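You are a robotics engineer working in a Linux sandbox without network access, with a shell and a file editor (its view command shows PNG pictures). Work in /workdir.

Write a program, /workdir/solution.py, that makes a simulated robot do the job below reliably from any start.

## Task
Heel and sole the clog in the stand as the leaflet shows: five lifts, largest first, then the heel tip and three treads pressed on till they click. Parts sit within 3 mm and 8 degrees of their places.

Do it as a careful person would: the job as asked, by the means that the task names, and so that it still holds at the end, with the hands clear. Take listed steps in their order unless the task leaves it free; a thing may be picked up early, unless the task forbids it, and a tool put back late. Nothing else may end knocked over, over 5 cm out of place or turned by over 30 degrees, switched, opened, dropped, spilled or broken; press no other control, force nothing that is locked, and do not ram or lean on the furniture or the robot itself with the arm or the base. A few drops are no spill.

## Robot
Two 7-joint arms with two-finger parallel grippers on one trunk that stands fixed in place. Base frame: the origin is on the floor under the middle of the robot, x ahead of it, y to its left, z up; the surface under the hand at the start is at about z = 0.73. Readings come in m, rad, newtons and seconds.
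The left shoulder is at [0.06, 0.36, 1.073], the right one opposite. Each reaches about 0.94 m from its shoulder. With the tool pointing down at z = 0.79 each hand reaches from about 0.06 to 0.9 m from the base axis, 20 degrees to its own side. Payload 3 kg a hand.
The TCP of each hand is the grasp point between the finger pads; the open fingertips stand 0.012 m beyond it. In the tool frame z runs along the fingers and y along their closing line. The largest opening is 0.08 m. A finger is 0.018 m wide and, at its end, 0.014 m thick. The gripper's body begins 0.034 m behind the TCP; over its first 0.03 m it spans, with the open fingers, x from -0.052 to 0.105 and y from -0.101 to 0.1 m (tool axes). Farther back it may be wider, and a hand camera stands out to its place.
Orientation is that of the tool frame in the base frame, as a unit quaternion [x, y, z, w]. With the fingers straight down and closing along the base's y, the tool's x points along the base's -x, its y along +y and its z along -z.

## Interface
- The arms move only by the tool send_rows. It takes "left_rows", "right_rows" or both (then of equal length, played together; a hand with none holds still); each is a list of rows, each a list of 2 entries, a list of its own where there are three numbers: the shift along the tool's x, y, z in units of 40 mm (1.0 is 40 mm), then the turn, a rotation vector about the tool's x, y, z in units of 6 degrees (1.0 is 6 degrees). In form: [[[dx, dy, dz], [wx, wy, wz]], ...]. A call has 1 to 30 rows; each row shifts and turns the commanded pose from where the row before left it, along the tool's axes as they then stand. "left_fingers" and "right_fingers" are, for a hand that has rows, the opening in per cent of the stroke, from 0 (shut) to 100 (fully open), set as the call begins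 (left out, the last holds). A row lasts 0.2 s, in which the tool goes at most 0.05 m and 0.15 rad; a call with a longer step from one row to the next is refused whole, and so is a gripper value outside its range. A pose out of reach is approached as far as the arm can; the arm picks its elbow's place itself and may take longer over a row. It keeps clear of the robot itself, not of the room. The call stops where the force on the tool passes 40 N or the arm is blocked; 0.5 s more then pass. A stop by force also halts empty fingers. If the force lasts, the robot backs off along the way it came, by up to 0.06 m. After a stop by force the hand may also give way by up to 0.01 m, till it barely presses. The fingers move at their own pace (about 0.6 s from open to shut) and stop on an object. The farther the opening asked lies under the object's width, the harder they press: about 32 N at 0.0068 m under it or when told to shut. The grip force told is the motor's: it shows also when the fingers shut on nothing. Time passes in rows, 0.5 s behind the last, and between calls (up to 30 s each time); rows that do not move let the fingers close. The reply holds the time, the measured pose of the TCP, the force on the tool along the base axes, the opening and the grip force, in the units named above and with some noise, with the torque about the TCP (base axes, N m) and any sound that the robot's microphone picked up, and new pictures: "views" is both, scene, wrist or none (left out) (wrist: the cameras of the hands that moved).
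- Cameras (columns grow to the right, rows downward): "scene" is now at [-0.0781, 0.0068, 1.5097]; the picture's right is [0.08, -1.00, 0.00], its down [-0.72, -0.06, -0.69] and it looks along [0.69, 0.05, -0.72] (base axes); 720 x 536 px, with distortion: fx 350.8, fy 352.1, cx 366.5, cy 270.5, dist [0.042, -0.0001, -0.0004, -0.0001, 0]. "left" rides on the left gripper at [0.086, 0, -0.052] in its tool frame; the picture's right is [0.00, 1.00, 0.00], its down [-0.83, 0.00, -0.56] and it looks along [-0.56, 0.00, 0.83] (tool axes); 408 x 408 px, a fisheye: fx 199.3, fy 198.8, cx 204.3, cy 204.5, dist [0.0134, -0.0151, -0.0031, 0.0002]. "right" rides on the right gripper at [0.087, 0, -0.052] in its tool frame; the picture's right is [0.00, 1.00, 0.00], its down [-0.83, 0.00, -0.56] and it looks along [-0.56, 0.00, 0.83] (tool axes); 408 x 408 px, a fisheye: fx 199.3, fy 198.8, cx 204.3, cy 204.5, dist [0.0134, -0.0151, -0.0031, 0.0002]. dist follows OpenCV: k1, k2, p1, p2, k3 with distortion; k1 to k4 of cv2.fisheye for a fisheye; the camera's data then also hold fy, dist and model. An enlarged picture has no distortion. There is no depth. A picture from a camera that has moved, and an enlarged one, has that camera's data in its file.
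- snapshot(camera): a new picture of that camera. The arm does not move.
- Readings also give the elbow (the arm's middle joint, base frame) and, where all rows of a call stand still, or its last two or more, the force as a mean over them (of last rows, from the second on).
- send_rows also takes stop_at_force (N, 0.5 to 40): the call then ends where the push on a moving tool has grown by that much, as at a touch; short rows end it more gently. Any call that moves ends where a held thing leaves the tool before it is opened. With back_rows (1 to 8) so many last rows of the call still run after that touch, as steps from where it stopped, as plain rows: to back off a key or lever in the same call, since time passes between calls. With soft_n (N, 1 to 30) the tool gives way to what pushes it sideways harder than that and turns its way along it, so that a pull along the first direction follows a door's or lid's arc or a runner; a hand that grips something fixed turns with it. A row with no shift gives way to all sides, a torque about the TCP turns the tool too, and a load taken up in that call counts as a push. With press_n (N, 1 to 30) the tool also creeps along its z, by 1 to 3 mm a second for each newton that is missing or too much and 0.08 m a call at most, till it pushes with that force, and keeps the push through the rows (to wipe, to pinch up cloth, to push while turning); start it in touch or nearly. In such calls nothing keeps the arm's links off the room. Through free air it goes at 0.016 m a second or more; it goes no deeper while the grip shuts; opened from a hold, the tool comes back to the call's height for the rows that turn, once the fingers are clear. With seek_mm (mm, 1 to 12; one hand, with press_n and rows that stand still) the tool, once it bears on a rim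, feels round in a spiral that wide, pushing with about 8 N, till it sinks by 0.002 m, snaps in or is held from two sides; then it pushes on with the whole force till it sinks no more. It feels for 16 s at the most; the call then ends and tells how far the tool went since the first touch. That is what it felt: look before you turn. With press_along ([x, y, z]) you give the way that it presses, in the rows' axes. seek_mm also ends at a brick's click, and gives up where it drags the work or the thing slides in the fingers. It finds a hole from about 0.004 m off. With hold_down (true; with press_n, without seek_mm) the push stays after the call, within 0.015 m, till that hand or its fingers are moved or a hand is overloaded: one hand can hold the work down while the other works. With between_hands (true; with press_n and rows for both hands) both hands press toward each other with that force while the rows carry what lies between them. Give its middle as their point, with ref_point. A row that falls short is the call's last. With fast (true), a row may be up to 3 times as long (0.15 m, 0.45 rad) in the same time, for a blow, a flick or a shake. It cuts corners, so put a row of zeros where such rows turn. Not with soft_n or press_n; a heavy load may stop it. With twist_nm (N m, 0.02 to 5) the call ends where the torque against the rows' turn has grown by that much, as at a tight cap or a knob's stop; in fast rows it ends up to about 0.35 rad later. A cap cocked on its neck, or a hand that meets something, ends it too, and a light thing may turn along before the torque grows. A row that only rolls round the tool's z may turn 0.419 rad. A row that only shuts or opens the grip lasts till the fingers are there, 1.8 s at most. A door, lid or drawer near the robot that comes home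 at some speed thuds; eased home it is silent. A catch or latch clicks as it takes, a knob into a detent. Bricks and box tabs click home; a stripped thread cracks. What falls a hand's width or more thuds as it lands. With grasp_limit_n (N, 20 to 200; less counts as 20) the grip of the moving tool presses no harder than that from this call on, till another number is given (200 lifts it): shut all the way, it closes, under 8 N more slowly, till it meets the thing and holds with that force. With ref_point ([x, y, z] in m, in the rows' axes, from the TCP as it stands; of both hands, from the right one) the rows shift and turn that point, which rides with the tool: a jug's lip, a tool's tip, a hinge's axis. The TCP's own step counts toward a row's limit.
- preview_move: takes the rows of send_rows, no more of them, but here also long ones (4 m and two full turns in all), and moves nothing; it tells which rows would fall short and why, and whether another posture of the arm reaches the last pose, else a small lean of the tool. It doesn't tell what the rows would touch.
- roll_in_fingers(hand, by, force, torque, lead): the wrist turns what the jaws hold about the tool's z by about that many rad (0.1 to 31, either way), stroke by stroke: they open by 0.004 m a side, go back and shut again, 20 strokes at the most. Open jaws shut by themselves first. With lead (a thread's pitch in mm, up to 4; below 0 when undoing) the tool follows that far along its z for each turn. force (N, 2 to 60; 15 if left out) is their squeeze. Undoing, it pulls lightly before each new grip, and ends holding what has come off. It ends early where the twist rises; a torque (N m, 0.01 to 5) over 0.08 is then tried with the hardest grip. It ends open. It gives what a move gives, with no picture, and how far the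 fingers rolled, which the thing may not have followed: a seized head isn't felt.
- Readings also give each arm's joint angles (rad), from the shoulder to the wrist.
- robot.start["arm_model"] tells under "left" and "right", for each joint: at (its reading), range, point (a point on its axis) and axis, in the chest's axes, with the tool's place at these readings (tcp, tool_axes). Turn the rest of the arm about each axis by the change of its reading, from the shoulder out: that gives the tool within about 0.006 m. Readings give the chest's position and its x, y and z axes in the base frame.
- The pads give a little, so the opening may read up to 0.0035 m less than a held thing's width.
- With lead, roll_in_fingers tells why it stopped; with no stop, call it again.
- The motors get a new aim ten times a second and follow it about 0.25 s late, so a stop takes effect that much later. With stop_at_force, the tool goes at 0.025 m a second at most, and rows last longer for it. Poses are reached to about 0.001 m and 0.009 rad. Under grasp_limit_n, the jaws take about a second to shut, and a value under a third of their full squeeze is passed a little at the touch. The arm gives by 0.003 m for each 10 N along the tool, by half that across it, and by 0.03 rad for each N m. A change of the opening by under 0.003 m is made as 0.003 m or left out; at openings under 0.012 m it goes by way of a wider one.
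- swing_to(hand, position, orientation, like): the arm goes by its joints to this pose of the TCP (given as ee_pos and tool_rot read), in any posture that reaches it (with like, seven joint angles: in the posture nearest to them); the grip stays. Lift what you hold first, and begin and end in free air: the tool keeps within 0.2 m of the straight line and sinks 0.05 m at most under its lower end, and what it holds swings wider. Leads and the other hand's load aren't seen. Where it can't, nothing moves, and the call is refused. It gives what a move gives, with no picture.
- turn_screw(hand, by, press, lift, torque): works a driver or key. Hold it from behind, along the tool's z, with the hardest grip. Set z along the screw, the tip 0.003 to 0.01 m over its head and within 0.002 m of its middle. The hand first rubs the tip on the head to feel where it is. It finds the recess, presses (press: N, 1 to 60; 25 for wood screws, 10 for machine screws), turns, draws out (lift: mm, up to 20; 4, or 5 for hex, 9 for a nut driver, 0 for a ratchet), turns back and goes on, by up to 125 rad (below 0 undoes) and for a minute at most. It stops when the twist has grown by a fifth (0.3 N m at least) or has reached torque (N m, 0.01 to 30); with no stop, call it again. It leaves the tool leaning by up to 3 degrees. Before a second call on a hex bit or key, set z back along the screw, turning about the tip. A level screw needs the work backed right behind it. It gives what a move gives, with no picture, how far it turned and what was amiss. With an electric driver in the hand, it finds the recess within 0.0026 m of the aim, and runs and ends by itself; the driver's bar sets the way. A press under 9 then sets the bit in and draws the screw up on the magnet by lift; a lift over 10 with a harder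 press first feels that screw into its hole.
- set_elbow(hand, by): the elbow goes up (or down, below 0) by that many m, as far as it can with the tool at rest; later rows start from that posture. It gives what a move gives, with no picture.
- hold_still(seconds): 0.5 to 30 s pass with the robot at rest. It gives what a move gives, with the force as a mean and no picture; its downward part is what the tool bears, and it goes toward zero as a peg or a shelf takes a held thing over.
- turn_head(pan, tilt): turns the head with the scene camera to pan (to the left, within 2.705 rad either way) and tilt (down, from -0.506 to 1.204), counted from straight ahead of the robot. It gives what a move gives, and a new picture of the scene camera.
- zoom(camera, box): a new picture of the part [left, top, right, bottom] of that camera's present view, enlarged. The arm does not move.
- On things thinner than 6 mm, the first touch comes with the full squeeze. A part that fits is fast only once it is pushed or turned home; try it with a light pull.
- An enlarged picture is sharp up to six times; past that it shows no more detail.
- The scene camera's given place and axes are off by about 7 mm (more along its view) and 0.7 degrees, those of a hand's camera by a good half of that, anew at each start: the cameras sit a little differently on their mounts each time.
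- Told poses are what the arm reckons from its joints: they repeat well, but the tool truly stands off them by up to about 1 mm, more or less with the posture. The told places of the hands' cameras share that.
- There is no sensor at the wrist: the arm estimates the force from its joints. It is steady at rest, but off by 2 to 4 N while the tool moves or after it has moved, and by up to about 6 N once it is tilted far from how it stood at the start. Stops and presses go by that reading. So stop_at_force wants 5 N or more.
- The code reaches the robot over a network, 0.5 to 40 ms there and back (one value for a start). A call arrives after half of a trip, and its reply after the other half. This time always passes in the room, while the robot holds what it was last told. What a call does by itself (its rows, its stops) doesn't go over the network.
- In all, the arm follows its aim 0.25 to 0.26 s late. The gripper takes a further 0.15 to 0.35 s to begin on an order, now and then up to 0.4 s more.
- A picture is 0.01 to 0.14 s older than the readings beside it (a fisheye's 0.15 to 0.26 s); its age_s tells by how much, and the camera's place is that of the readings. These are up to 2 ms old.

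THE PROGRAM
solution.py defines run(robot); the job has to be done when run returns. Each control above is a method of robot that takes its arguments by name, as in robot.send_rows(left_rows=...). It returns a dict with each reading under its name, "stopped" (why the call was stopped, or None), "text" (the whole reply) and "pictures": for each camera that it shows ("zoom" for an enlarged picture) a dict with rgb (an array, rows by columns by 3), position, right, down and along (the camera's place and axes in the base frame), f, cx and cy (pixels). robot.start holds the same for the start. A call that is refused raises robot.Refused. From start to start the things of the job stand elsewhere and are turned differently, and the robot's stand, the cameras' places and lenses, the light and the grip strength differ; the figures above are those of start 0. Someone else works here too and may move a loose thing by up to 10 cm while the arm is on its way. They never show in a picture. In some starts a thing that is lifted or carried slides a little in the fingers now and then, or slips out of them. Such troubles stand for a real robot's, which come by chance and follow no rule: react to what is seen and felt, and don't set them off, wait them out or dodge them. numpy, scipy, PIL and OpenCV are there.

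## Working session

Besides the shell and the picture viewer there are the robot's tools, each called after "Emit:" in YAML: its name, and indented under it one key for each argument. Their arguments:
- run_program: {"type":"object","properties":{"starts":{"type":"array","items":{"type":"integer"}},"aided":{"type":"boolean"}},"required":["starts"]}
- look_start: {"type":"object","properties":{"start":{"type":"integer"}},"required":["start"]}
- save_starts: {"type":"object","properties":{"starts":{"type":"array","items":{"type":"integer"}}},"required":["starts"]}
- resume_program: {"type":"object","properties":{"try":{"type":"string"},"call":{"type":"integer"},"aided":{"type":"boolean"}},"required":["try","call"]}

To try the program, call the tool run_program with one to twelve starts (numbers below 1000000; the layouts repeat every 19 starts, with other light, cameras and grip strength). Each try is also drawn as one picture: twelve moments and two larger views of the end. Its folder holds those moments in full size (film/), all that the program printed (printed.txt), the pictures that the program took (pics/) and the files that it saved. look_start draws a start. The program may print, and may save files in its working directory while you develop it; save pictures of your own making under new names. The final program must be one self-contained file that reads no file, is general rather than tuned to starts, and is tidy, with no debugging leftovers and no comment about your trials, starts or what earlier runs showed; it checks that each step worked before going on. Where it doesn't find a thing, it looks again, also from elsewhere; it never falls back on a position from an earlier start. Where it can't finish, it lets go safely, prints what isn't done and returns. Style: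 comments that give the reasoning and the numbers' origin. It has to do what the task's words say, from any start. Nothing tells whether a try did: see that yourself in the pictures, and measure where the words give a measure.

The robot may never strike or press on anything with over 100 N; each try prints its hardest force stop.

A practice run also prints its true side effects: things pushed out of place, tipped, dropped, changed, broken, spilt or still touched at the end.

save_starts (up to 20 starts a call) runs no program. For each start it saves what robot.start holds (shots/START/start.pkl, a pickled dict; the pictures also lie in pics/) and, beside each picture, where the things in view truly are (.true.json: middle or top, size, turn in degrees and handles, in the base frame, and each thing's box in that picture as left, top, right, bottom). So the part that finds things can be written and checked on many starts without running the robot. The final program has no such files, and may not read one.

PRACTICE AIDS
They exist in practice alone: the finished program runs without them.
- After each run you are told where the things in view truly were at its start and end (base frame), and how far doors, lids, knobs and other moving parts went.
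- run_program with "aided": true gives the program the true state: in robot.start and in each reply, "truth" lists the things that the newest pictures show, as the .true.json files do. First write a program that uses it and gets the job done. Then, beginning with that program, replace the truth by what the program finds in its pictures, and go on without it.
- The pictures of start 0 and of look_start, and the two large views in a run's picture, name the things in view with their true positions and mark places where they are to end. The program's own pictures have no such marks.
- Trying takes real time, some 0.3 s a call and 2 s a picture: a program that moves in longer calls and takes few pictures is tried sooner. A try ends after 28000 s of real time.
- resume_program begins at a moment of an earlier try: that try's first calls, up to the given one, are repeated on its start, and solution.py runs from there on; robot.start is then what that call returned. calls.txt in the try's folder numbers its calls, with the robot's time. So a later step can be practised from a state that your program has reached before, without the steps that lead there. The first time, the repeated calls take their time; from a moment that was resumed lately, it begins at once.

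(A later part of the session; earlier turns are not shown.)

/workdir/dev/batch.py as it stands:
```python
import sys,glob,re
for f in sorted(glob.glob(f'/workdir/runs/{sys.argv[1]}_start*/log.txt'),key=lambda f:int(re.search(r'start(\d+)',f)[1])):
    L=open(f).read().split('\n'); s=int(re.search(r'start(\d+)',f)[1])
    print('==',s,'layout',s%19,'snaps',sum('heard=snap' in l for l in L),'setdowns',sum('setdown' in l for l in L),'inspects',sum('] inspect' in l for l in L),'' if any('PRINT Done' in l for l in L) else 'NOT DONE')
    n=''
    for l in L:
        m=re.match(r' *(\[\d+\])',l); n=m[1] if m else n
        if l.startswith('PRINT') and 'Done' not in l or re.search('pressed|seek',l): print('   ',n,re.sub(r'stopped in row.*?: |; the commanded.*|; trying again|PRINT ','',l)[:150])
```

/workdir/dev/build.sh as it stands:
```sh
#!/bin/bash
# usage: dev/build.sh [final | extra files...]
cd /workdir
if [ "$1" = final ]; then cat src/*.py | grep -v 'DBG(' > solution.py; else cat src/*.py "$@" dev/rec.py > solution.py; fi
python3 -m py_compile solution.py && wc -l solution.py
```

```bash
cd /workdir; cat src/e_bench.py
```

```text
# ---------------------------------------------------------------------------------------------
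# The bench: where the mat, the clog and the parts are, and how high everything stands
# ---------------------------------------------------------------------------------------------

CELL = 2.5
GRID_X, GRID_Y = np.arange(150, 1150, CELL), np.arange(-850, 850, CELL)
GRID = plane_grid(np.eye(4), GRID_X, GRID_Y, TABLE_Z + MAT_THICK / 2)
GRID_SHAPE = (len(GRID_X), len(GRID_Y))
ROOMY, CLOSE, TIGHT = 10.0, 5.0, 2.5    # margins round the hand; things are placed to about 2 mm

LIKELY, SEEN, SURE = 0.3, 0.6, 0.8      # scores of a fit; the grain of wood or a shadow gets about 0.2
LYING = (10, 10, 1.0, 1, 1, 10)         # how far a part may lie off a guess: x, y, z and three turns
PROPPED = (10, 10, 10, 10, 10, 10)      # one that has fallen on something
LEVEL = (20, 20, 0.05, 0.02, 0.02, 5)   # and the mat


def disc(radius):
    return cv2.getStructuringElement(cv2.MORPH_ELLIPSE, (2 * int(round(radius / CELL)) + 1,) * 2)


def cells_of(points):
    cells = np.round((points - GRID[0])[:, :2] / CELL).astype(int)
    return np.clip(cells, 0, np.subtract(GRID_SHAPE, 1))


def distances(marked):
    """How far each cell of the grid is from the nearest marked one."""
    return CELL * cv2.distanceTransform((~marked).astype(np.uint8), cv2.DIST_L2, 5)


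def heights_of(solids):
    """The top of the highest of some (solid, pose) over each cell of the grid; 0 where none is."""
    heights = np.zeros(GRID_SHAPE, np.float32)
    for solid, where in solids:
        cells = cells_of(apply(where, solid.corners))
        window = tuple(slice(low, high + 1) for low, high in zip(cells.min(axis=0), cells.max(axis=0)))
        places = GRID.reshape(*GRID_SHAPE, 3)[window]
        tops = solid.top(where, places.reshape(-1, 3)[:, :2]).reshape(places.shape[:2])
        heights[window] = np.maximum(heights[window], tops)
    return heights


def hues_on_grid(view):
    """A view's colours where it would see the bare bench, the same in light and shade."""
    lab = sample(view.lab, view.project(GRID).reshape(*GRID_SHAPE, 2))
    return lab[..., 1:] / (lab[..., :1] + 16)


@functools.cache
def edge_stands(part):
    """The ways in which a part can stand on its edge, upright or leaning, on the plane z = -15."""
    turns = [pose(yaw=heading) @ pose(about_y=tilt) @ spin @ pose(*-part.middle - THICK / 2 * UP)
             for tilt, end in ((68, 360), (90, 180)) for heading in range(0, end, 20) for spin in spins(0, 360, 20)]
    return [pose(z=-15 - apply(turn, part.solid.corners)[:, 2].min()) @ turn for turn in turns]


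def find_mat(view):
    """The rectangle of the mat's size that is most teal against its surroundings: (pose, by how much).

    Hues are counted from the commonest one, the table's, so that a colour cast drops out. They are
    squared, so that grey things and green cloth, which are half as teal, count for little."""
    teal = np.where(view.sees(GRID).reshape(GRID_SHAPE), -hues_on_grid(view).sum(axis=2), np.nan)
    teal = np.fmax(teal - np.nanmedian(teal), 0) ** 2
    inner, outer = (tuple(((2 * MAT.half[::-1] + rim) / CELL).astype(int)) for rim in (0, 80))
    found = []
    for yaw in range(-90, 90, 3):
        turn = cv2.getRotationMatrix2D((len(GRID_Y) / 2, len(GRID_X) / 2), -yaw, 1)
        turned = cv2.warpAffine(teal, turn, GRID_SHAPE[::-1])
        within, around = (cv2.boxFilter(turned, -1, size, borderType=cv2.BORDER_CONSTANT) for size in (inner, outer))
        _, score, _, cell = cv2.minMaxLoc((within - around) / (1 - np.prod(inner) / np.prod(outer)))
        column, row = cv2.invertAffineTransform(turn) @ [*cell, 1]
        found.append((pose(GRID_X[0] + row * CELL, GRID_Y[0] + column * CELL, TABLE_Z + MAT_THICK, yaw=yaw), score))
    return max(found, key=score_of)


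class Relief:
    """How high things stand all over the bench, to keep the hand off them."""

    def __init__(self, heights):
        self.heights = heights
        self.grown = {margin: cv2.dilate(heights, disc(margin)) for margin in (ROOMY, CLOSE, TIGHT)}

    def depth(self, points, margin):
        """How far points would have to rise to be clear of all within margin of them."""
        return np.max(self.grown[margin][tuple(cells_of(points).T)] - points[:, 2])

    def clash(self, tool, opening, margin=CLOSE, shut_to=np.inf):
        """How far the hand would have to rise from this pose to be clear, also while it shuts."""
        gaps = [opening, *np.arange(opening, min(shut_to, opening), -20)[1:]]
        finger = np.concatenate([FINGER_POINTS + [0, gap / 2, 0] for gap in gaps])
        return max(0.0, self.depth(apply(tool, np.r_[finger, finger * [1, -1, 1]]), max(TIGHT, margin / 2)) + 1.0,
                   self.depth(apply(tool, HAND_POINTS), margin) + 3.0)

    def admits(self, arm, tool):
        """Whether an arm reaches a pose with its forearm clear."""
        return arm.reaches(tool) and self.depth(arm.forearm(tool), ROOMY) < -4


class Bench:
    """All that is known of the bench."""

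    def __init__(self):
        self.mat = self.clog = self.sample = None
        self.mounted = []
        self.spots = []                         # where something lies: {part: (pose, score)} each
        self.bare = np.zeros(GRID_SHAPE, bool)  # cells seen to bear nothing, or only a part
        self.pale = np.zeros(GRID_SHAPE, int)   # views that show a cell pale, less those that show it bare

    @property
    def unmounted(self):
        return [part for part in PARTS if part not in self.mounted]

    @property
    def loose(self):
        """The likeliest way to share the spots among the parts: {part: pose}."""
        parts = self.unmounted
        scores = np.array([[spot.get(part, (None, 0.0))[1] for part in parts] for spot in self.spots])
        pairs = zip(*linear_sum_assignment(scores.reshape(len(self.spots), len(parts)), maximize=True))
        return {parts[column]: self.spots[row][parts[column]][0] for row, column in pairs
                if scores[row, column] > LIKELY}

    def ground(self, points):
        return self.mat[2, 3] - MAT_THICK * (MAT.beyond(self.mat, points) > 0)

    def rest(self, part, where, surface=None, nudge=0.0):
        """How a part lies at this place and heading, on the bare ground or on a map of heights.

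        It rests on the facet, under its weight, of the hull of what is below it. With nudge, its
        weight is taken to act that much nearer to the low side."""
        flat = pose(*where[:2, 3], yaw=yaw_of(where))
        below = apply(flat, np.concatenate([share * part.rim for share in (1.0, 0.8, 0.55, 0.3)]))
        below[:, 2] = self.ground(below) if surface is None else surface[tuple(cells_of(below).T)]
        weight = apply(flat, part.centroid)
        weight[:2] += nudge * unit(np.sum((below - weight)[:, :2] * (below[:, 2:].mean() - below[:, 2:]), axis=0))
        planes = ConvexHull(np.r_[below, [weight]]).equations
        planes = planes[planes[:, 2] > 0.01]
        plane = planes[np.argmin(-(planes @ [*weight[:2], 0, 1]) / planes[:, 2])]
        height = -(plane @ [*where[:2, 3], 0, 1]) / plane[2]
        tilt = np.degrees(np.arccos(min(1.0, plane[2]))) * unit(np.cross(UP, plane[:3]))
        return pose(*where[:2, 3], height, *tilt) @ pose(yaw=yaw_of(where))

    def stacked(self):
        """The mounted parts, as blockers."""
        return [(part.solid, self.clog @ part.seat, 1.0) for part in self.mounted]

    def blockers(self):
        """Both clogs with all that is on them."""
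        return [(solid, self.clog, 1.5) for solid in CLOG.body + CLOG.stand] + self.stacked() \
            + [(solid, self.sample, 1.5) for solid in SAMPLE.body if self.sample is not None]

    def surface(self, without=None):
        """The heights of all known things but one part; 0 between them."""
        fixed = [blocker[:2] for blocker in self.blockers()] + [(solid, self.clog) for solid in CLOG.pins]
        return heights_of(fixed + [(part.solid, where) for part, where in self.loose.items() if part is not without])

    # -- finding things ------------------------------------------------------------------------

    def chart(self, overviews, views):
        """Find the mat's edges, the finished clog, the bare ground and the parts."""
        roughs = [self.mat] + [find_mat(view)[0] for view in overviews]
        self.mat, _ = max((fit(MAT, at_height(rough, self.clog[2, 3]), views, LEVEL, self.blockers(), (25, 12, 6, 3, 2))
                           for rough in roughs), key=score_of)
        self.find_sample(overviews, views)
        self.spots = []
        for view in views:
            self.note_bare(view)
        self.find_parts(views, self.mat[:3, 3], np.inf)

    def guesses(self, shape, views):
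        """Likely poses of a clog on the mat, best first: lying along it, then turned any way."""
        along = [pose(yaw=yaw_of(self.mat) + side + off) for side in (90, -90) for off in range(-9, 10, 3)]
        for turns in (along, spins(0, 360, 3)):
            hits = [search([view], [shape], pose(*tile), 30, turns, 3.0)[0]
                    for tile in plane_grid(self.mat, np.arange(-120, 121, 60), np.arange(-300, 301, 60))
                    for view in views if view.sees(tile[None])[0]]
            yield [where for _, _, where in sorted(hits, key=lambda hit: -hit[0])]

    def find_clog(self, arm, views):
        """Find the clog in the first of an arm's views, and calibrate its camera on all of them."""
        uncalibrated, known = arm.mount, [] if self.clog is None else [self.clog]
        for guesses in itertools.chain([known], self.guesses(CLOG, views[:1])):
            for self.clog in guesses[:5]:
                self.clog, score = calibrate(arm, views, self.clog, self.stacked())
                if score > SEEN:
                    return True
                arm.mount = uncalibrated
        return False

    def find_sample(self, overviews, views):
        """Find the finished clog. If that fails, it remains as ground that was never seen bare."""
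        self.sample = None
        for guesses in self.guesses(SAMPLE, overviews):
            guesses = [guess for guess in guesses if apart(guess, self.clog)[0] > 90][:20]
            fits = [fit(SAMPLE, guess, self.best_views(views, guess[:3, 3] + 50 * UP, 5),
                        (10, 10, 0.3, 0.2, 0.2, 5), self.blockers(), (6, 4, 2.5)) for guess in guesses]
            where, score = max(fits, key=score_of)
            if score > 0.55:
                self.sample = where
                return

    def best_views(self, views, place, count):
        """The views that show a place largest, most from above and least hidden."""
        ring = circle(place + 5 * UP, 35, np.arange(0, 360, 30))[0]
        blockers = self.blockers()
        worth = [view.sees(ring, blockers).mean() ** 2 * view.scale(place) * unit(view.eye - place)[2] ** 2
                 for view in views]
        return [views[index] for index in np.argsort(worth)[::-1][:count] if worth[index] > 0.08]

    def likely_poses(self, part, view, near, radius):
        """Where a part may lie in the plane of near. A tread looks much the same either way round."""
        hits = search([view], [part], near, radius, spins(0, 360, 10), 1.5, self.blockers())
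        turned = next(hit for hit in hits if apart(hit[2], hits[0][2])[1] > 150)
        return [where for score, _, where in (hits[0], turned) if score > hits[0][0] - 0.15]

    def match(self, part, views, near, radius):
        """The best fit of a part lying on the ground within radius of a pose: (pose, score)."""
        guesses = []
        # A part that is about to tip over the mat's edge may lie flat or not.
        for where, nudge in itertools.product(self.likely_poses(part, views[0], near, radius), (-4, 4)):
            sight = views[0].eye - where[:3, 3]
            rise = self.rest(part, where, nudge=nudge)[2, 3] - where[2, 3]
            guess = self.rest(part, pose(*sight * rise / sight[2]) @ where, nudge=nudge)
            if all(apart(guess, other)[1] > 2 for other in guesses):
                guesses.append(guess)
        return max((fit_part(part, guess, views, LYING, self.blockers()) for guess in guesses), key=score_of)

    def match_propped(self, part, view, near):
        """The best fit, in a close view, of a part that lies at any slope and either way up."""
        slopes = [tilt * spin[:3, 0] for tilt, step in ((0, 360), (15, 60), (30, 45)) for spin in spins(0, 360, step)]
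        guesses = [where for slope in slopes for where in self.likely_poses(part, view, pose(*near[:3, 3], *slope), 15)]
        guesses.append(near @ TURN_OVER if near[2, 2] < 0 else near)
        fits, blockers = [], self.blockers()
        for side in (np.eye(4),) if part.is_lift else (np.eye(4), TURN_OVER):
            rough = sorted((fit(part, guess @ side, [view], PROPPED, blockers) for guess in guesses), key=score_of)
            for (where, _), reaches in itertools.product(rough[-3:], ((1.2, 0.8, 0.8), (2.5, 1.5, 1.2, 0.8))):
                where, score = fit_part(part, where, [view], PROPPED, blockers, reaches=reaches)
                # Set nearer or farther, the next size of lift looks much the same.
                off = abs(apply(where, THICK / 2 * UP)[2] - apply(near, THICK / 2 * UP)[2])
                fits.append((where, score - 0.05 - 0.015 * max(0.0, off - 4)))
        return max(fits, key=score_of)

    def match_on_edge(self, part, views, frames, reach, count):
        """Fits of a part that stands 15 mm below one of the frames. It takes two views to tell."""
        blockers, hits = self.blockers(), []
        for frame in frames:
            if len(best := self.best_views(views, frame[:3, 3], 4)) > 1:
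                hits += [(score * contrast(part, where, best, blockers), where, best) for score, _, where
                         in search(best, [part], frame, reach, edge_stands(part), 2.0, blockers)[:6]]
        fits = []
        for _, where, best in sorted(hits, key=lambda hit: -hit[0])[:count]:
            where, _ = fit(part, where, best, PROPPED, blockers, (5.0, 3.0, 2.0, 1.2))
            # Views from different postures of the arm agree only to about 1 mm.
            scores = [fit_part(part, where, [view], [0.5] * 6, blockers, (1.2, 0.8))[1] for view in best]
            fits.append((where, np.mean(sorted(scores)[-3:])))
        return fits

    def identify(self, views, near, radius):
        """How well each part fits what lies at a place: {part: (pose, score)}."""
        if is_steep(near):
            frames = [pose(*near[:3, 3] - down * UP) for down in (-3, 2, 7, 12, 17)]
            return {part: max(self.match_on_edge(part, views, frames, radius, 20), key=score_of, default=(near, 0.0))
                    for part in self.unmounted}
        fits = {part: self.match(part, views, near, radius) for part in self.unmounted}
        if views[0].enlarged and max(map(score_of, fits.values())) < SURE:
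            fits = {part: max(fits[part], self.match_propped(part, views[0], near), key=score_of) for part in fits}
        return fits

    def likely_places(self, parts, views, frames, reach, turns):
        """Where one of the parts may lie within reach of one of the frames, best first."""
        blockers, leaflet, hits = self.blockers(), self.leaflet(), []
        for frame in frames:
            for view in self.best_views(views, frame[:3, 3], 2):
                found = search([view], parts, frame, reach, turns, 2.0, blockers)
                hits += [(score * contrast(part, where, [view], blockers), where)
                         for score, part, where in found[:len(parts) + 3]
                         if score > 0.35 and not leaflet[tuple(cells_of(where[None, :3, 3])[0])]]
        return [where for _, where in sorted(hits, key=lambda hit: -hit[0])]

    def find_parts(self, views, centre, radius):
        """Search the ground within radius of centre, and note the spots where a part may lie."""
        views = [view.brightened() for view in views]
        frames = [pose(*place[:2], self.ground(place[None])[0]) for place in
                  plane_grid(self.mat, np.arange(-330, 271, 60), np.arange(-540, 541, 60))]
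        # Parts that hang over the mat's edge slope by 7 to 23 degrees.
        frames += [self.mat @ pose(*place, *14 * along) for place, along in zip(MAT.rim[::7], MAT.tangents[::7])]
        frames = [frame for frame in frames if np.linalg.norm(frame[:2, 3] - centre[:2]) < radius]
        places = []
        for where in self.likely_places(self.unmounted, views, frames, 30, spins(0, 360, 15)):
            if len(places) < len(self.unmounted) + 5 and all(apart(where, other)[0] > 25 for other in places):
                places.append(where)
        for where in places:
            if best := self.best_views(views, where[:3, 3], 3):
                self.forget(where)
                self.spots.append(self.identify(best, where, 12))

    def find_fallen(self, part, views, centre, radius):
        """Note the spots where a part may lie on top of something: a clog, the stand, another part."""
        ground, surface = self.ground(GRID).reshape(GRID_SHAPE), self.surface(without=part)
        near_things = (cv2.dilate(surface, disc(22)) > 0)[::6, ::6]
        places = GRID.reshape(*GRID_SHAPE, 3)[::6, ::6][near_things]
        frames = [self.rest(part, pose(*place), np.maximum(ground, surface)) for place in places
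                  if np.linalg.norm(place[:2] - centre[:2]) < radius]
        frames = [frame for frame in frames if tilt_of(frame) < 45]
        views, fits = [view.brightened() for view in views], []
        for guess in self.likely_places([part], views, frames, 12, spins(0, 360, 15))[:60]:
            if best := self.best_views(views, guess[:3, 3], 3):
                where, score = fit_part(part, guess, best, PROPPED, self.blockers())
                if apart(guess, where)[0] < 25:
                    fits.append((where, score))
        self.note_fallen(part, fits)

    def find_on_edge(self, part, views, centre, radius):
        """Note the spots where a part may stand on its edge: on something low, or where it has rolled."""
        heights = np.maximum(self.ground(GRID).reshape(GRID_SHAPE), self.surface(without=part))
        frames = []
        for place in plane_grid(self.mat, np.arange(-360, 281, 40), np.arange(-560, 561, 40)):
            if np.linalg.norm(place[:2] - centre[:2]) < radius:
                around = heights[tuple(cells_of(place + plane_grid(np.eye(4), *[range(-20, 21, 5)] * 2)).T)]
                levels = np.unique(np.round((around - place[2]) / 5) * 5)
                frames += [pose(*place + (level + 15) * UP) for level in levels[levels < 60]]
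        fits = self.match_on_edge(part, [view.brightened() for view in views], frames, 20, 60)
        # So little shows of such a part that even poor fits deserve a close look.
        self.note_fallen(part, [(where, LIKELY + score) for where, score in fits if is_steep(where)])

    def note_fallen(self, part, fits):
        """Note the best few fits, but none that is merely the outline of another part."""
        taken = [(where, 14) for other, where in self.loose.items() if other is not part]
        taken += [(self.clog @ other.seat, 7) for other in self.mounted]
        noted = []
        for where, score in sorted(fits, key=score_of, reverse=True):
            if len(noted) < 4 and all(apart(where, other)[0] > gap for other, gap in taken + noted):
                noted.append((where, 14))
                self.spots.append({part: (where, score)})

    def forget(self, where):
        """Strike out what was thought to lie at this place."""
        self.spots = [spot for spot in self.spots if apart(max(spot.values(), key=score_of)[0], where)[0] > 20]

    def confirm(self, fits):
        """Note what has been seen at a spot from close by. This outweighs every guess from afar."""
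        part = max(fits, key=lambda candidate: score_of(fits[candidate]))
        where, best = fits[part]
        self.forget(where)
        # Where two parts fit about as well, the other spots decide.
        self.spots.append({rival: (lying, 2 + score) for rival, (lying, score) in fits.items()
                           if score > max(SEEN, best - 0.06)})
        self.bare |= cv2.dilate(heights_of([(part.solid, where)]), disc(8)) > 0

    # -- what stands in the hand's way ---------------------------------------------------------

    def note_bare(self, view):
        """Note where a view shows the colour of the mat or the table that belongs there."""
        hue = hues_on_grid(view).reshape(-1, 2)
        beyond, seen = MAT.beyond(self.mat, GRID), view.sees(GRID)
        seen[seen] = ~hidden(view.eye, GRID[seen], view.blockers + self.blockers())
        in_front = GRID[:, 0] < self.mat[0, 3]
        samples = [hue[seen & (beyond < -5)], hue[seen & in_front & (beyond > 5) & (beyond < 150)]]
        if min(map(len, samples)) < 500:
            return
        mat, table = (np.median(colours, axis=0) for colours in samples)
        odd = np.linalg.norm(hue - np.where(beyond[:, None] < 0, mat, table), axis=1) / np.linalg.norm(mat - table)
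        bare = seen & (odd < 0.45)
        # The brown pictures on the leaflet are islands.
        patches = cv2.connectedComponents(bare.reshape(GRID_SHAPE).astype(np.uint8))[1]
        bare = np.isin(patches, np.unique(patches.ravel()[bare & (in_front | (beyond < 12))]))
        self.bare |= bare
        self.pale += (seen & ~in_front & (beyond > 5) & (np.linalg.norm(hue, axis=1) < 0.2)).reshape(GRID_SHAPE)
        self.pale -= bare

    def leaflet(self):
        """The cells from the foot of the leaflet on: the only pale, wide thing behind the mat."""
        pale = cv2.morphologyEx((self.pale > 0).astype(np.uint8), cv2.MORPH_OPEN, np.ones((2, 40)))
        return np.maximum.accumulate(pale, axis=0) > 0

    def relief(self, without=None):
        unknown = ~self.bare & (cv2.dilate(self.surface(), disc(8)) == 0)
        unknown = cv2.morphologyEx(unknown.astype(np.uint8), cv2.MORPH_OPEN, disc(5)) > 0
        # The leaflet leans back at 63 degrees and is 265 mm high; nothing else reaches 90 mm.
        leaflet = self.leaflet()
        heights = self.ground(GRID).reshape(GRID_SHAPE) + np.where(
            leaflet, np.minimum(2.0 * CELL * leaflet.cumsum(axis=0) + 10, 275), 90 * unknown)
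        return Relief(np.maximum(heights, self.surface(without)).astype(np.float32))

    def free_places(self, start):
        """Level places with room for the hand all round, by the length of the way from start to the clog."""
        raised = self.relief().heights - self.ground(GRID).reshape(GRID_SHAPE)
        mat_edge = abs(MAT.beyond(self.mat, GRID)).reshape(GRID_SHAPE) < CELL
        free = (distances((raised > 1) | mat_edge) > 62) & (distances(raised > 30) > 125)
        places = GRID.reshape(*GRID_SHAPE, 3)[::8, ::8][free[::8, ::8]]
        places[:, 2] = self.ground(places)
        return places[np.argsort(sum(np.linalg.norm(places - end, axis=1) for end in (start, self.clog[:3, 3])))]
```

```bash
cd /workdir; dev/build.sh; awk 'length>120' src/*.py | grep -v 'DBG(' | head
```

```text
2108 solution.py
```

Emit:
run_program:
  starts: [591,544,244,551,28,565,595,516,522,255,535,215]
  aided: true

```text
start 591: the program ran to its end; ended at 657 s after 317 calls; force stops 0; side effects: none; picture: runs/057_start591/film.png
truly, at the start (base frame, m): largest heel lift middle [0.71, 0.073, 0.741], turned -82.0 degrees; large heel lift middle [0.572, 0.252, 0.739], turned 3.0 degrees; medium heel lift middle [0.62, 0.071, 0.741], turned -85.0 degrees; small heel lift middle [0.736, -0.07, 0.741], turned 7.0 degrees; smallest heel lift middle [0.539, 0.116, 0.739], turned 131.0 degrees; black heel tip middle [0.779, -0.183, 0.741], turned -114.0 degrees; ball tread middle [0.645, -0.499, 0.739], turned 135.0 degrees; front tread middle [0.472, -0.415, 0.735], turned -165.0 degrees; toe plate middle [0.561, -0.43, 0.741], turned -142.0 degrees; unfinished wooden clog middle [0.625, -0.12, 0.792], turned -90.0 degrees; iron shoe stand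 middle [0.625, -0.12, 0.774], turned -90.0 degrees; finished wooden clog middle [0.752, -0.345, 0.778], turned -90.0 degrees; teal work mat middle [0.68, -0.12, 0.733], turned -90.0 degrees
truly, at the end (base frame, m): largest heel lift middle [0.625, -0.029, 0.781], turned -90.0 degrees; large heel lift middle [0.626, -0.03, 0.791], turned -90.0 degrees; medium heel lift middle [0.625, -0.031, 0.801], turned -90.0 degrees; small heel lift middle [0.625, -0.032, 0.811], turned -90.0 degrees; smallest heel lift middle [0.625, -0.033, 0.821], turned -90.0 degrees; black heel tip middle [0.625, -0.034, 0.832], turned -90.0 degrees; ball tread middle [0.626, -0.147, 0.831], turned -90.0 degrees; front tread middle [0.626, -0.181, 0.831], turned -90.0 degrees; toe plate middle [0.626, -0.215, 0.831], turned -90.0 degrees

start 544: the program ran to its end; ended at 573 s after 275 calls; force stops 0; side effects: none; picture: runs/057_start544/film.png
truly, at the start (base frame, m): largest heel lift middle [0.791, 0.176, 0.741], turned -75.0 degrees; large heel lift middle [0.587, 0.289, 0.741], turned -114.0 degrees; medium heel lift middle [0.601, 0.199, 0.741], turned -65.0 degrees; small heel lift middle [0.712, 0.159, 0.741], turned 161.0 degrees; smallest heel lift middle [0.728, 0.253, 0.741], turned -179.0 degrees; black heel tip middle [0.742, -0.083, 0.741], turned 137.0 degrees; ball tread middle [0.544, -0.36, 0.74], turned -41.0 degrees; front tread middle [0.498, -0.164, 0.735], turned -132.0 degrees; toe plate middle [0.583, -0.274, 0.741], turned 67.0 degrees; unfinished wooden clog middle [0.625, -0.02, 0.792], turned -90.0 degrees; finished wooden clog middle [0.752, -0.245, 0.778], turned -90.0 degrees; iron shoe stand middle [0.625,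 -0.02, 0.774], turned -90.0 degrees; teal work mat middle [0.68, -0.02, 0.733], turned -90.0 degrees
truly, at the end (base frame, m): largest heel lift middle [0.625, 0.071, 0.781], turned -90.0 degrees; large heel lift middle [0.625, 0.069, 0.791], turned -90.0 degrees; medium heel lift middle [0.625, 0.068, 0.801], turned -90.0 degrees; small heel lift middle [0.625, 0.068, 0.811], turned -90.0 degrees; smallest heel lift middle [0.625, 0.066, 0.821], turned -90.0 degrees; black heel tip middle [0.626, 0.065, 0.832], turned -90.0 degrees; ball tread middle [0.626, -0.048, 0.831], turned -90.0 degrees; front tread middle [0.626, -0.082, 0.831], turned -90.0 degrees; toe plate middle [0.627, -0.116, 0.831], turned -90.0 degrees

start 244: the program ran to its end; ended at 699 s after 325 calls; force stops 0; side effects: none; picture: runs/057_start244/film.png
truly, at the start (base frame, m): largest heel lift middle [0.719, 0.202, 0.741], turned 100.0 degrees; large heel lift middle [0.611, 0.257, 0.741], turned -122.0 degrees; medium heel lift middle [0.49, 0.278, 0.74], turned 117.0 degrees; small heel lift middle [0.705, 0.1, 0.741], turned -96.0 degrees; smallest heel lift middle [0.731, 0.311, 0.741], turned -115.0 degrees; black heel tip middle [0.75, -0.034, 0.741], turned 171.0 degrees; ball tread middle [0.458, -0.205, 0.735], turned 143.0 degrees; front tread middle [0.517, -0.392, 0.739], turned -180.0 degrees; toe plate middle [0.621, -0.432, 0.735], turned -103.0 degrees; unfinished wooden clog middle [0.575, -0.02, 0.792], turned -90.0 degrees; iron shoe stand middle [0.575, -0.02, 0.774], turned -90.0 degrees; finished wooden clog middle [0.702, -0.245, 0.778], turned -90.0 degrees; teal work mat middle [0.63, -0.02, 0.733], turned -90.0 degrees
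truly, at the end (base frame, m): largest heel lift middle [0.576, 0.072, 0.781], turned -90.0 degrees; large heel lift middle [0.576, 0.071, 0.791], turned -90.0 degrees; medium heel lift middle [0.576, 0.07, 0.801], turned -90.0 degrees; small heel lift middle [0.576, 0.069, 0.811], turned -90.0 degrees; smallest heel lift middle [0.576, 0.067, 0.821], turned -90.0 degrees; black heel tip middle [0.576, 0.067, 0.832], turned -89.0 degrees; ball tread middle [0.576, -0.047, 0.831], turned -90.0 degrees; front tread middle [0.576, -0.081, 0.831], turned -90.0 degrees; toe plate middle [0.576, -0.115, 0.831], turned -90.0 degrees; green shorts middle [0.746, 0.513, 0.763], its own corners (two of the hem, then the upper outer ends) [[0.7, 0.523, 0.731], [0.709, 0.394, 0.731], [0.813, 0.395, 0.736], [0.839, 0.543, 0.732]], the middle of its top edge [0.766, 0.437, 0.731], 18% lying open

start 551: the program ran to its end; ended at 656 s after 311 calls; force stops 0; side effects: none; picture: runs/057_start551/film.png
truly, at the start (base frame, m): largest heel lift middle [0.71, 0.223, 0.741], turned -82.0 degrees; large heel lift middle [0.543, 0.323, 0.74], turned 98.0 degrees; medium heel lift middle [0.611, 0.227, 0.741], turned -51.0 degrees; small heel lift middle [0.733, 0.031, 0.741], turned -156.0 degrees; smallest heel lift middle [0.741, 0.381, 0.741], turned -8.0 degrees; black heel tip middle [0.783, 0.25, 0.741], turned -10.0 degrees; ball tread middle [0.529, -0.12, 0.738], turned 88.0 degrees; front tread middle [0.665, -0.302, 0.741], turned -161.0 degrees; toe plate middle [0.657, -0.158, 0.741], turned 101.0 degrees; unfinished wooden clog middle [0.625, 0.03, 0.792], turned -90.0 degrees; iron shoe stand middle [0.625, 0.03, 0.774], turned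 -90.0 degrees; finished wooden clog middle [0.752, -0.195, 0.778], turned -90.0 degrees; teal work mat middle [0.68, 0.03, 0.733], turned -90.0 degrees
truly, at the end (base frame, m): largest heel lift middle [0.626, 0.12, 0.781], turned -90.0 degrees; large heel lift middle [0.626, 0.118, 0.791], turned -90.0 degrees; medium heel lift middle [0.626, 0.118, 0.801], turned -90.0 degrees; small heel lift middle [0.626, 0.116, 0.811], turned -90.0 degrees; smallest heel lift middle [0.626, 0.115, 0.821], turned -90.0 degrees; black heel tip middle [0.626, 0.115, 0.832], turned -90.0 degrees; ball tread middle [0.626, 0.001, 0.831], turned -90.0 degrees; front tread middle [0.626, -0.033, 0.831], turned -90.0 degrees; toe plate middle [0.626, -0.067, 0.831], turned -90.0 degrees

start 28: the program ran to its end; ended at 671 s after 300 calls; force stops 0; side effects: none; picture: runs/057_start28/film.png
truly, at the start (base frame, m): largest heel lift middle [0.66, 0.223, 0.741], turned -82.0 degrees; large heel lift middle [0.578, 0.35, 0.741], turned 49.0 degrees; medium heel lift middle [0.487, 0.23, 0.739], turned 130.0 degrees; small heel lift middle [0.724, 0.147, 0.741], turned 1.0 degrees; smallest heel lift middle [0.698, 0.345, 0.741], turned 127.0 degrees; black heel tip middle [0.666, 0.056, 0.741], turned -59.0 degrees; ball tread middle [0.569, -0.158, 0.741], turned -145.0 degrees; front tread middle [0.496, -0.34, 0.739], turned 115.0 degrees; toe plate middle [0.437, -0.259, 0.735], turned 51.0 degrees; finished wooden clog middle [0.702, -0.195, 0.778], turned -90.0 degrees; unfinished wooden clog middle [0.575, 0.03, 0.792], turned -90.0 degrees; iron shoe stand middle [0.575, 0.03, 0.774], turned -90.0 degrees; teal work mat middle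 [0.63, 0.03, 0.733], turned -90.0 degrees
truly, at the end (base frame, m): largest heel lift middle [0.576, 0.121, 0.781], turned -90.0 degrees; large heel lift middle [0.576, 0.12, 0.791], turned -89.0 degrees; medium heel lift middle [0.576, 0.12, 0.801], turned -90.0 degrees; small heel lift middle [0.576, 0.118, 0.811], turned -90.0 degrees; smallest heel lift middle [0.576, 0.117, 0.821], turned -90.0 degrees; black heel tip middle [0.576, 0.116, 0.832], turned -90.0 degrees; ball tread middle [0.577, 0.003, 0.831], turned -90.0 degrees; front tread middle [0.577, -0.031, 0.831], turned -90.0 degrees; toe plate middle [0.577, -0.065, 0.831], turned -90.0 degrees; green shorts middle [0.746, 0.562, 0.763], its own corners (two of the hem, then the upper outer ends) [[0.701, 0.573, 0.731], [0.709, 0.444, 0.731], [0.814, 0.444, 0.736], [0.839, 0.593, 0.732]], the middle of its top edge [0.766, 0.487, 0.731], 18% lying open

start 565: the program ran to its end; ended at 708 s after 339 calls; force stops 0; side effects: none; picture: runs/057_start565/film.png
truly, at the start (base frame, m): largest heel lift middle [0.66, 0.173, 0.741], turned -82.0 degrees; large heel lift middle [0.671, 0.313, 0.741], turned -90.0 degrees; medium heel lift middle [0.557, 0.169, 0.741], turned 45.0 degrees; small heel lift middle [0.679, 0.088, 0.741], turned 19.0 degrees; smallest heel lift middle [0.572, 0.352, 0.739], turned 1.0 degrees; black heel tip middle [0.741, -0.015, 0.741], turned -37.0 degrees; ball tread middle [0.533, -0.221, 0.741], turned -11.0 degrees; front tread middle [0.569, -0.296, 0.741], turned -90.0 degrees; toe plate middle [0.598, -0.214, 0.741], turned 89.0 degrees; unfinished wooden clog middle [0.575, -0.02, 0.792], turned -90.0 degrees; finished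 wooden clog middle [0.702, -0.245, 0.778], turned -90.0 degrees; iron shoe stand middle [0.575, -0.02, 0.774], turned -90.0 degrees; teal work mat middle [0.63, -0.02, 0.733], turned -90.0 degrees; clog leaflet middle [0.896, -0.143, 0.863], turned -88.0 degrees; green shorts middle [0.746, 0.512, 0.763], its own corners (two of the hem, then the upper outer ends) [[0.7, 0.523, 0.731], [0.709, 0.394, 0.731], [0.814, 0.394, 0.736], [0.839, 0.543, 0.732]], the middle of its top edge [0.766, 0.437, 0.731], 18% lying open
truly, at the end (base frame, m): largest heel lift middle [0.576, 0.069, 0.781], turned -90.0 degrees; large heel lift middle [0.576, 0.068, 0.791], turned -90.0 degrees; medium heel lift middle [0.577, 0.067, 0.801], turned -90.0 degrees; small heel lift middle [0.576, 0.066, 0.811], turned -90.0 degrees; smallest heel lift middle [0.576, 0.066, 0.821], turned -90.0 degrees; black heel tip middle [0.576, 0.065, 0.832], turned -90.0 degrees; ball tread middle [0.576, -0.049, 0.831], turned -90.0 degrees; front tread middle [0.576, -0.083, 0.831], turned -90.0 degrees; toe plate middle [0.576, -0.117, 0.831], turned -90.0 degrees; green shorts middle [0.746, 0.512, 0.763], its own corners (two of the hem, then the upper outer ends) [[0.7, 0.523, 0.731], [0.709, 0.394, 0.731], [0.814, 0.394, 0.736], [0.839, 0.543, 0.732]], the middle of its top edge [0.766, 0.437, 0.731], 18% lying open

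start 595: the program ran to its end; ended at 819 s after 359 calls; force stops 0; side effects: none; picture: runs/057_start595/film.png
truly, at the start (base frame, m): largest heel lift middle [0.765, 0.08, 0.741], turned 98.0 degrees; large heel lift middle [0.641, 0.263, 0.741], turned -74.0 degrees; medium heel lift middle [0.59, 0.065, 0.739], turned -177.0 degrees; small heel lift middle [0.842, 0.115, 0.741], turned -84.0 degrees; smallest heel lift middle [0.74, 0.241, 0.741], turned 89.0 degrees; black heel tip middle [0.843, 0.039, 0.741], turned 164.0 degrees; ball tread middle [0.586, -0.402, 0.739], turned 15.0 degrees; front tread middle [0.628, -0.297, 0.741], turned -9.0 degrees; toe plate middle [0.665, -0.504, 0.735], turned -71.0 degrees; unfinished wooden clog middle [0.675, -0.07, 0.792], turned -90.0 degrees; finished wooden clog middle [0.802, -0.295, 0.778], turned -90.0 degrees; iron shoe stand middle [0.675, -0.07, 0.774], turned -90.0 degrees
truly, at the end (base frame, m): largest heel lift middle [0.676, 0.02, 0.781], turned -90.0 degrees; large heel lift middle [0.677, 0.019, 0.791], turned -90.0 degrees; medium heel lift middle [0.677, 0.018, 0.801], turned -90.0 degrees; small heel lift middle [0.676, 0.017, 0.811], turned -90.0 degrees; smallest heel lift middle [0.676, 0.016, 0.821], turned -90.0 degrees; black heel tip middle [0.676, 0.015, 0.832], turned -90.0 degrees; ball tread middle [0.676, -0.099, 0.831], turned -90.0 degrees; front tread middle [0.676, -0.133, 0.831], turned -90.0 degrees; toe plate middle [0.676, -0.167, 0.831], turned -90.0 degrees

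start 516: the program ran to its end; ended at 611 s after 293 calls; force stops 0; side effects: none; picture: runs/057_start516/film.png
truly, at the start (base frame, m): largest heel lift middle [0.774, 0.149, 0.741], turned -96.0 degrees; large heel lift middle [0.843, 0.348, 0.741], turned -54.0 degrees; medium heel lift middle [0.62, 0.319, 0.741], turned -55.0 degrees; small heel lift middle [0.784, -0.008, 0.741], turned 43.0 degrees; smallest heel lift middle [0.714, 0.295, 0.741], turned 176.0 degrees; black heel tip middle [0.84, 0.123, 0.741], turned 91.0 degrees; ball tread middle [0.468, -0.097, 0.735], turned -127.0 degrees; front tread middle [0.551, -0.354, 0.735], turned -2.0 degrees; toe plate middle [0.689, -0.269, 0.741], turned -39.0 degrees; unfinished wooden clog middle [0.675, 0.03, 0.792], turned -90.0 degrees; iron shoe stand middle [0.675, 0.03, 0.774], turned -90.0 degrees; teal work mat middle [0.73, 0.03, 0.733], turned -90.0 degrees; finished wooden clog middle [0.802, -0.195, 0.778], turned -90.0 degrees
truly, at the end (base frame, m): largest heel lift middle [0.677, 0.12, 0.781], turned -90.0 degrees; large heel lift middle [0.677, 0.119, 0.791], turned -90.0 degrees; medium heel lift middle [0.677, 0.118, 0.801], turned -90.0 degrees; small heel lift middle [0.677, 0.117, 0.811], turned -89.0 degrees; smallest heel lift middle [0.677, 0.116, 0.821], turned -90.0 degrees; black heel tip middle [0.677, 0.115, 0.832], turned -89.0 degrees; ball tread middle [0.677, 0.002, 0.831], turned -90.0 degrees; front tread middle [0.677, -0.032, 0.831], turned -90.0 degrees; toe plate middle [0.677, -0.066, 0.831], turned -90.0 degrees

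start 522: the program ran to its end; ended at 585 s after 274 calls; force stops 0; side effects: none; picture: runs/057_start522/film.png
truly, at the start (base frame, m): largest heel lift middle [0.66, 0.223, 0.741], turned -82.0 degrees; large heel lift middle [0.578, 0.35, 0.741], turned 49.0 degrees; medium heel lift middle [0.487, 0.23, 0.739], turned 130.0 degrees; small heel lift middle [0.724, 0.147, 0.741], turned 1.0 degrees; smallest heel lift middle [0.698, 0.345, 0.741], turned 127.0 degrees; black heel tip middle [0.666, 0.056, 0.741], turned -59.0 degrees; ball tread middle [0.569, -0.158, 0.741], turned -145.0 degrees; front tread middle [0.496, -0.34, 0.739], turned 115.0 degrees; toe plate middle [0.437, -0.259, 0.735], turned 51.0 degrees; finished wooden clog middle [0.702, -0.195, 0.778], turned -90.0 degrees; unfinished wooden clog middle [0.575, 0.03, 0.792], turned -90.0 degrees; iron shoe stand middle [0.575, 0.03, 0.774], turned -90.0 degrees; teal work mat middle [0.63, 0.03, 0.733], turned -90.0 degrees; green shorts middle [0.746, 0.562, 0.763], its own corners (two of the hem, then the upper outer ends) [[0.701, 0.573, 0.731], [0.709, 0.444, 0.731], [0.814, 0.444, 0.736], [0.839, 0.593, 0.732]], the middle of its top edge [0.766, 0.487, 0.731], 18% lying open; clog leaflet middle [0.876, 0.018, 0.863], turned -91.0 degrees
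truly, at the end (base frame, m): largest heel lift middle [0.576, 0.121, 0.781], turned -90.0 degrees; large heel lift middle [0.576, 0.119, 0.791], turned -90.0 degrees; medium heel lift middle [0.576, 0.119, 0.801], turned -90.0 degrees; small heel lift middle [0.576, 0.117, 0.811], turned -90.0 degrees; smallest heel lift middle [0.576, 0.116, 0.821], turned -90.0 degrees; black heel tip middle [0.576, 0.115, 0.832], turned -90.0 degrees; ball tread middle [0.576, 0.002, 0.831], turned -90.0 degrees; front tread middle [0.576, -0.032, 0.831], turned -90.0 degrees; toe plate middle [0.575, -0.066, 0.831], turned -90.0 degrees; green shorts middle [0.746, 0.562, 0.763], its own corners (two of the hem, then the upper outer ends) [[0.701, 0.573, 0.731], [0.709, 0.444, 0.731], [0.814, 0.444, 0.736], [0.839, 0.593, 0.732]], the middle of its top edge [0.766, 0.487, 0.731], 18% lying open

start 255: the program ran to its end; ended at 685 s after 323 calls; force stops 1, the hardest at 40 N; side effects: none; picture: runs/057_start255/film.png
truly, at the start (base frame, m): largest heel lift middle [0.715, 0.258, 0.741], turned -61.0 degrees; large heel lift middle [0.559, 0.417, 0.741], turned -146.0 degrees; medium heel lift middle [0.586, 0.334, 0.741], turned 12.0 degrees; small heel lift middle [0.678, 0.035, 0.741], turned 30.0 degrees; smallest heel lift middle [0.74, 0.391, 0.741], turned -158.0 degrees; black heel tip middle [0.738, 0.155, 0.741], turned -46.0 degrees; ball tread middle [0.453, -0.034, 0.735], turned 168.0 degrees; front tread middle [0.394, -0.166, 0.735], turned -143.0 degrees; toe plate middle [0.562, -0.284, 0.74], turned -21.0 degrees; finished wooden clog middle [0.702, -0.145, 0.778], turned -90.0 degrees; unfinished wooden clog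 middle [0.575, 0.08, 0.792], turned -90.0 degrees; iron shoe stand middle [0.575, 0.08, 0.774], turned -90.0 degrees; teal work mat middle [0.63, 0.08, 0.733], turned -90.0 degrees
truly, at the end (base frame, m): largest heel lift middle [0.576, 0.17, 0.781], turned -89.0 degrees; large heel lift middle [0.576, 0.17, 0.791], turned -90.0 degrees; medium heel lift middle [0.576, 0.168, 0.801], turned -90.0 degrees; small heel lift middle [0.576, 0.168, 0.811], turned -90.0 degrees; smallest heel lift middle [0.577, 0.167, 0.821], turned -91.0 degrees; black heel tip middle [0.576, 0.166, 0.832], turned -90.0 degrees; ball tread middle [0.576, 0.052, 0.831], turned -90.0 degrees; front tread middle [0.576, 0.018, 0.831], turned -90.0 degrees; toe plate middle [0.577, -0.016, 0.831], turned -90.0 degrees

start 535: the program ran to its end; ended at 600 s after 294 calls; force stops 0; side effects: none; picture: runs/057_start535/film.png
truly, at the start (base frame, m): largest heel lift middle [0.774, 0.149, 0.741], turned -95.0 degrees; large heel lift middle [0.843, 0.348, 0.741], turned -54.0 degrees; medium heel lift middle [0.62, 0.319, 0.741], turned -55.0 degrees; small heel lift middle [0.784, -0.007, 0.741], turned 43.0 degrees; smallest heel lift middle [0.713, 0.295, 0.741], turned 176.0 degrees; black heel tip middle [0.84, 0.124, 0.741], turned 91.0 degrees; ball tread middle [0.468, -0.097, 0.735], turned -127.0 degrees; front tread middle [0.551, -0.354, 0.735], turned -2.0 degrees; toe plate middle [0.689, -0.269, 0.741], turned -39.0 degrees; unfinished wooden clog middle [0.675, 0.03, 0.792], turned -90.0 degrees; iron shoe stand middle [0.675, 0.03, 0.774], turned -90.0 degrees; finished wooden clog middle [0.802, -0.195, 0.778], turned -90.0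 degrees
truly, at the end (base frame, m): largest heel lift middle [0.676, 0.121, 0.781], turned -90.0 degrees; large heel lift middle [0.676, 0.12, 0.791], turned -90.0 degrees; medium heel lift middle [0.676, 0.119, 0.801], turned -90.0 degrees; small heel lift middle [0.676, 0.118, 0.811], turned -90.0 degrees; smallest heel lift middle [0.676, 0.117, 0.821], turned -90.0 degrees; black heel tip middle [0.676, 0.116, 0.832], turned -90.0 degrees; ball tread middle [0.676, 0.002, 0.831], turned -90.0 degrees; front tread middle [0.677, -0.032, 0.831], turned -90.0 degrees; toe plate middle [0.677, -0.066, 0.831], turned -89.0 degrees

start 215: the program ran to its end; ended at 671 s after 316 calls; force stops 0; side effects: none; picture: runs/057_start215/film.png
truly, at the start (base frame, m): largest heel lift middle [0.765, 0.079, 0.741], turned 98.0 degrees; large heel lift middle [0.641, 0.263, 0.741], turned -74.0 degrees; medium heel lift middle [0.59, 0.065, 0.739], turned -177.0 degrees; small heel lift middle [0.842, 0.115, 0.741], turned -84.0 degrees; smallest heel lift middle [0.74, 0.24, 0.741], turned 89.0 degrees; black heel tip middle [0.843, 0.039, 0.741], turned 164.0 degrees; ball tread middle [0.586, -0.402, 0.739], turned 15.0 degrees; front tread middle [0.628, -0.297, 0.741], turned -10.0 degrees; toe plate middle [0.665, -0.504, 0.735], turned -71.0 degrees; finished wooden clog middle [0.802, -0.295, 0.778], turned -90.0 degrees; unfinished wooden clog middle [0.675, -0.07, 0.792], turned -90.0 degrees; iron shoe stand middle [0.675, -0.07, 0.774], turned -90.0 degrees
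truly, at the end (base frame, m): largest heel lift middle [0.677, 0.02, 0.781], turned -90.0 degrees; large heel lift middle [0.676, 0.018, 0.791], turned -90.0 degrees; medium heel lift middle [0.677, 0.017, 0.801], turned -90.0 degrees; small heel lift middle [0.676, 0.016, 0.811], turned -90.0 degrees; smallest heel lift middle [0.676, 0.015, 0.821], turned -90.0 degrees; black heel tip middle [0.677, 0.015, 0.832], turned -90.0 degrees; ball tread middle [0.677, -0.099, 0.831], turned -90.0 degrees; front tread middle [0.677, -0.133, 0.831], turned -90.0 degrees; toe plate middle [0.677, -0.167, 0.831], turned -90.0 degrees
```

```bash
cd /workdir; python3 dev/batch.py 057; grep -n -i 'stopped' runs/057_start255/log.txt | head -20
```

```text
== 28 layout 9 snaps 4 setdowns 0 inspects 11 
    [113] small lift: it has moved
== 215 layout 6 snaps 4 setdowns 2 inspects 12 
== 244 layout 16 snaps 4 setdowns 1 inspects 11 
    [70] large lift: the held thing left the tool
== 255 layout 8 snaps 4 setdowns 3 inspects 12 
== 516 layout 3 snaps 4 setdowns 1 inspects 10 
== 522 layout 9 snaps 4 setdowns 0 inspects 9 
== 535 layout 3 snaps 4 setdowns 1 inspects 10 
== 544 layout 12 snaps 4 setdowns 0 inspects 9 
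== 551 layout 0 snaps 4 setdowns 2 inspects 11 
== 565 layout 14 snaps 4 setdowns 3 inspects 12 
    [132] small lift: it sits on top of its posts
== 591 layout 2 snaps 4 setdowns 2 inspects 11 
== 595 layout 6 snaps 4 setdowns 2 inspects 12 
    [42] largest lift: the held thing left the tool
    [154] small lift: it is not in the fingers
    [262] heel tip: it sits on top of its posts
44:   [121] send_rows: stopped=stopped in row 6 (left hand): the force on the tool passed its limit at 40 N (the readings are from after the  heard=None
86:   [217] send_rows: stopped= heard=snap
99:   [246] send_rows: stopped= heard=snap
119:   [290] send_rows: stopped= heard=snap
131:   [317] send_rows: stopped=stopped in row 8 (right hand): the force on the tool changed by as much as was asked; the commanded pose now l heard=None
133:   [318] send_rows: stopped= heard=snap
```

```bash
cd /workdir; sed -n 30,56p runs/057_start255/log.txt | cut -c1-330; sed -n 115,126p runs/057_start255/calls.txt | cut -c1-400; ls runs/057_start255 runs/057_start255/film | head -50
```

```text
[93] grip medium lift (([ 0.38,  0.06, -0.05, -0.27, -0.1 ,  0.09]), (1.0), 49.0)
[95] grip medium lift (([-0.28,  0.04,  0.12,  0.41,  0.28,  0.58]), (0.96), 49.0)
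[96] posts medium lift (([ 0.32, -0.13,  0.06,  0.02, -0.03, -0.04]), 0.87)
[98] grip medium lift (([ 0.06, -0.01, -0.02, -0.11, -0.  , -0.18]), (0.97), 49.0)
[100] touch medium lift (([ -0.45,  -0.01, -29.16,   0.08,   0.12,  -0.09]), (36.0), False)
[101] down medium lift (([-0.21,  0.13, -0.37,  0.08,  0.12, -0.09]), False, [0.7, 0.1, -0.5])
[104] seat medium lift (([ 0.42,  0.27,  0.22,  0.31,  0.56, -0.04]), 0.86)
[104] locate small lift 
[106] inspect small lift {'small lift': (0.93), 'smallest lift': (0.46), 'heel tip': (0.43), 'ball tread': (0.29), 'front tread': (0.27)}
      truth [678.  35. 741.] rel [ 44. 103.   5.] tilt 0
[109] plan small lift ('left', 'cost', 58, 'yaw', -55, 'tilt', 0, 64, 0, ([ 5.7,  1.5, 14.5]))
[111] last small lift (([ 0.47, -0.47, -0.59, -0.09,  0.21, -0.05]), 0.97, (1.0))
[117] grip small lift (([ 0.1 , -0.52,  0.07,  0.16,  0.08,  0.18]), (0.99), 56.1)
[117] setdown small lift (([410.  ,  70.  , 730.17]), 0, 0.0)
   [121] send_rows: stopped=stopped in row 6 (left hand): the force on the tool passed its limit at 40 N (the readings are from after the  heard=None
[123] locate small lift 
[125] inspect small lift {'small lift': (0.94), 'smallest lift': (0.42), 'heel tip': (0.48), 'ball tread': (0.3), 'front tread': (0.26)}
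      truth [415.  72. 735.] rel [   6. -160.   -1.] tilt 0
[129] plan small lift ('left', 'cost', 2, 'yaw', 180, 'tilt', 0, 57, 0, ([ 8. , -0. , 14.5]))
[131] last small lift (([ 0.28, -0.25, -0.69,  0.01, -0.25,  0.  ]), 0.99, (1.0))
[137] grip small lift (([ 0.07,  0.25,  0.34,  0.69, -0.23,  0.14]), (0.98), 44.9)
[139] grip small lift (([-0.04, -0.01,  0.03,  0.  ,  0.11, -0.02]), (0.95), 44.9)
[140] posts small lift (([0.36, 0.11, 0.15, 0.  , 0.01, 0.01]), 0.82)
[142] grip small lift (([-0.02, -0.  , -0.02, -0.02, -0.1 , -0.17]), (0.98), 44.9)
[144] touch small lift (([ -0.05,  -0.43, -20.18,   0.11,  -0.11,   0.02]), (26.0), False)
[145] down small lift (([ 0.52, -0.55, -0.38,  0.11, -0.11,  0.02]), False, [1.5, -0.8, 2.4])
[148] seat small lift (([-0.28, -0.42,  0.22, -0.04,  0.3 ,  0.51]), 0.89)
115 253.9 s send_rows
116 255.8 s send_rows
117 255.8 s zoom
118 259.4 s send_rows
119 265.9 s send_rows
120 266.6 s send_rows
121 268.3 s send_rows
122 270.0 s send_rows
123 272.1 s send_rows
124 274.7 s send_rows
125 274.7 s zoom
126 277.0 s send_rows
runs/057_start255:
calls.txt
d029_inspect.jpg
d034_last.jpg
d040_grip.jpg
d042_grip.jpg
d043_posts.jpg
d045_grip.jpg
d054_seat.jpg
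d056_inspect.jpg
d061_last.jpg
d067_grip.jpg
d069_grip.jpg
d070_posts.jpg
d072_grip.jpg
d079_seat.jpg
d081_inspect.jpg
d087_last.jpg
d093_grip.jpg
d095_grip.jpg
d096_posts.jpg
d098_grip.jpg
d104_seat.jpg
d106_inspect.jpg
d111_last.jpg
d117_grip.jpg
d125_inspect.jpg
d131_last.jpg
d137_grip.jpg
d139_grip.jpg
d140_posts.jpg
d142_grip.jpg
d148_seat.jpg
d150_inspect.jpg
d156_last.jpg
d162_grip.jpg
d169_inspect.jpg
d175_last.jpg
d181_grip.jpg
d183_grip.jpg
d184_posts.jpg
d186_grip.jpg
d195_seat.jpg
d197_inspect.jpg
d202_last.jpg
d208_grip.jpg
d210_grip.jpg
d211_posts.jpg
d213_grip.jpg
d221_seat.jpg
```

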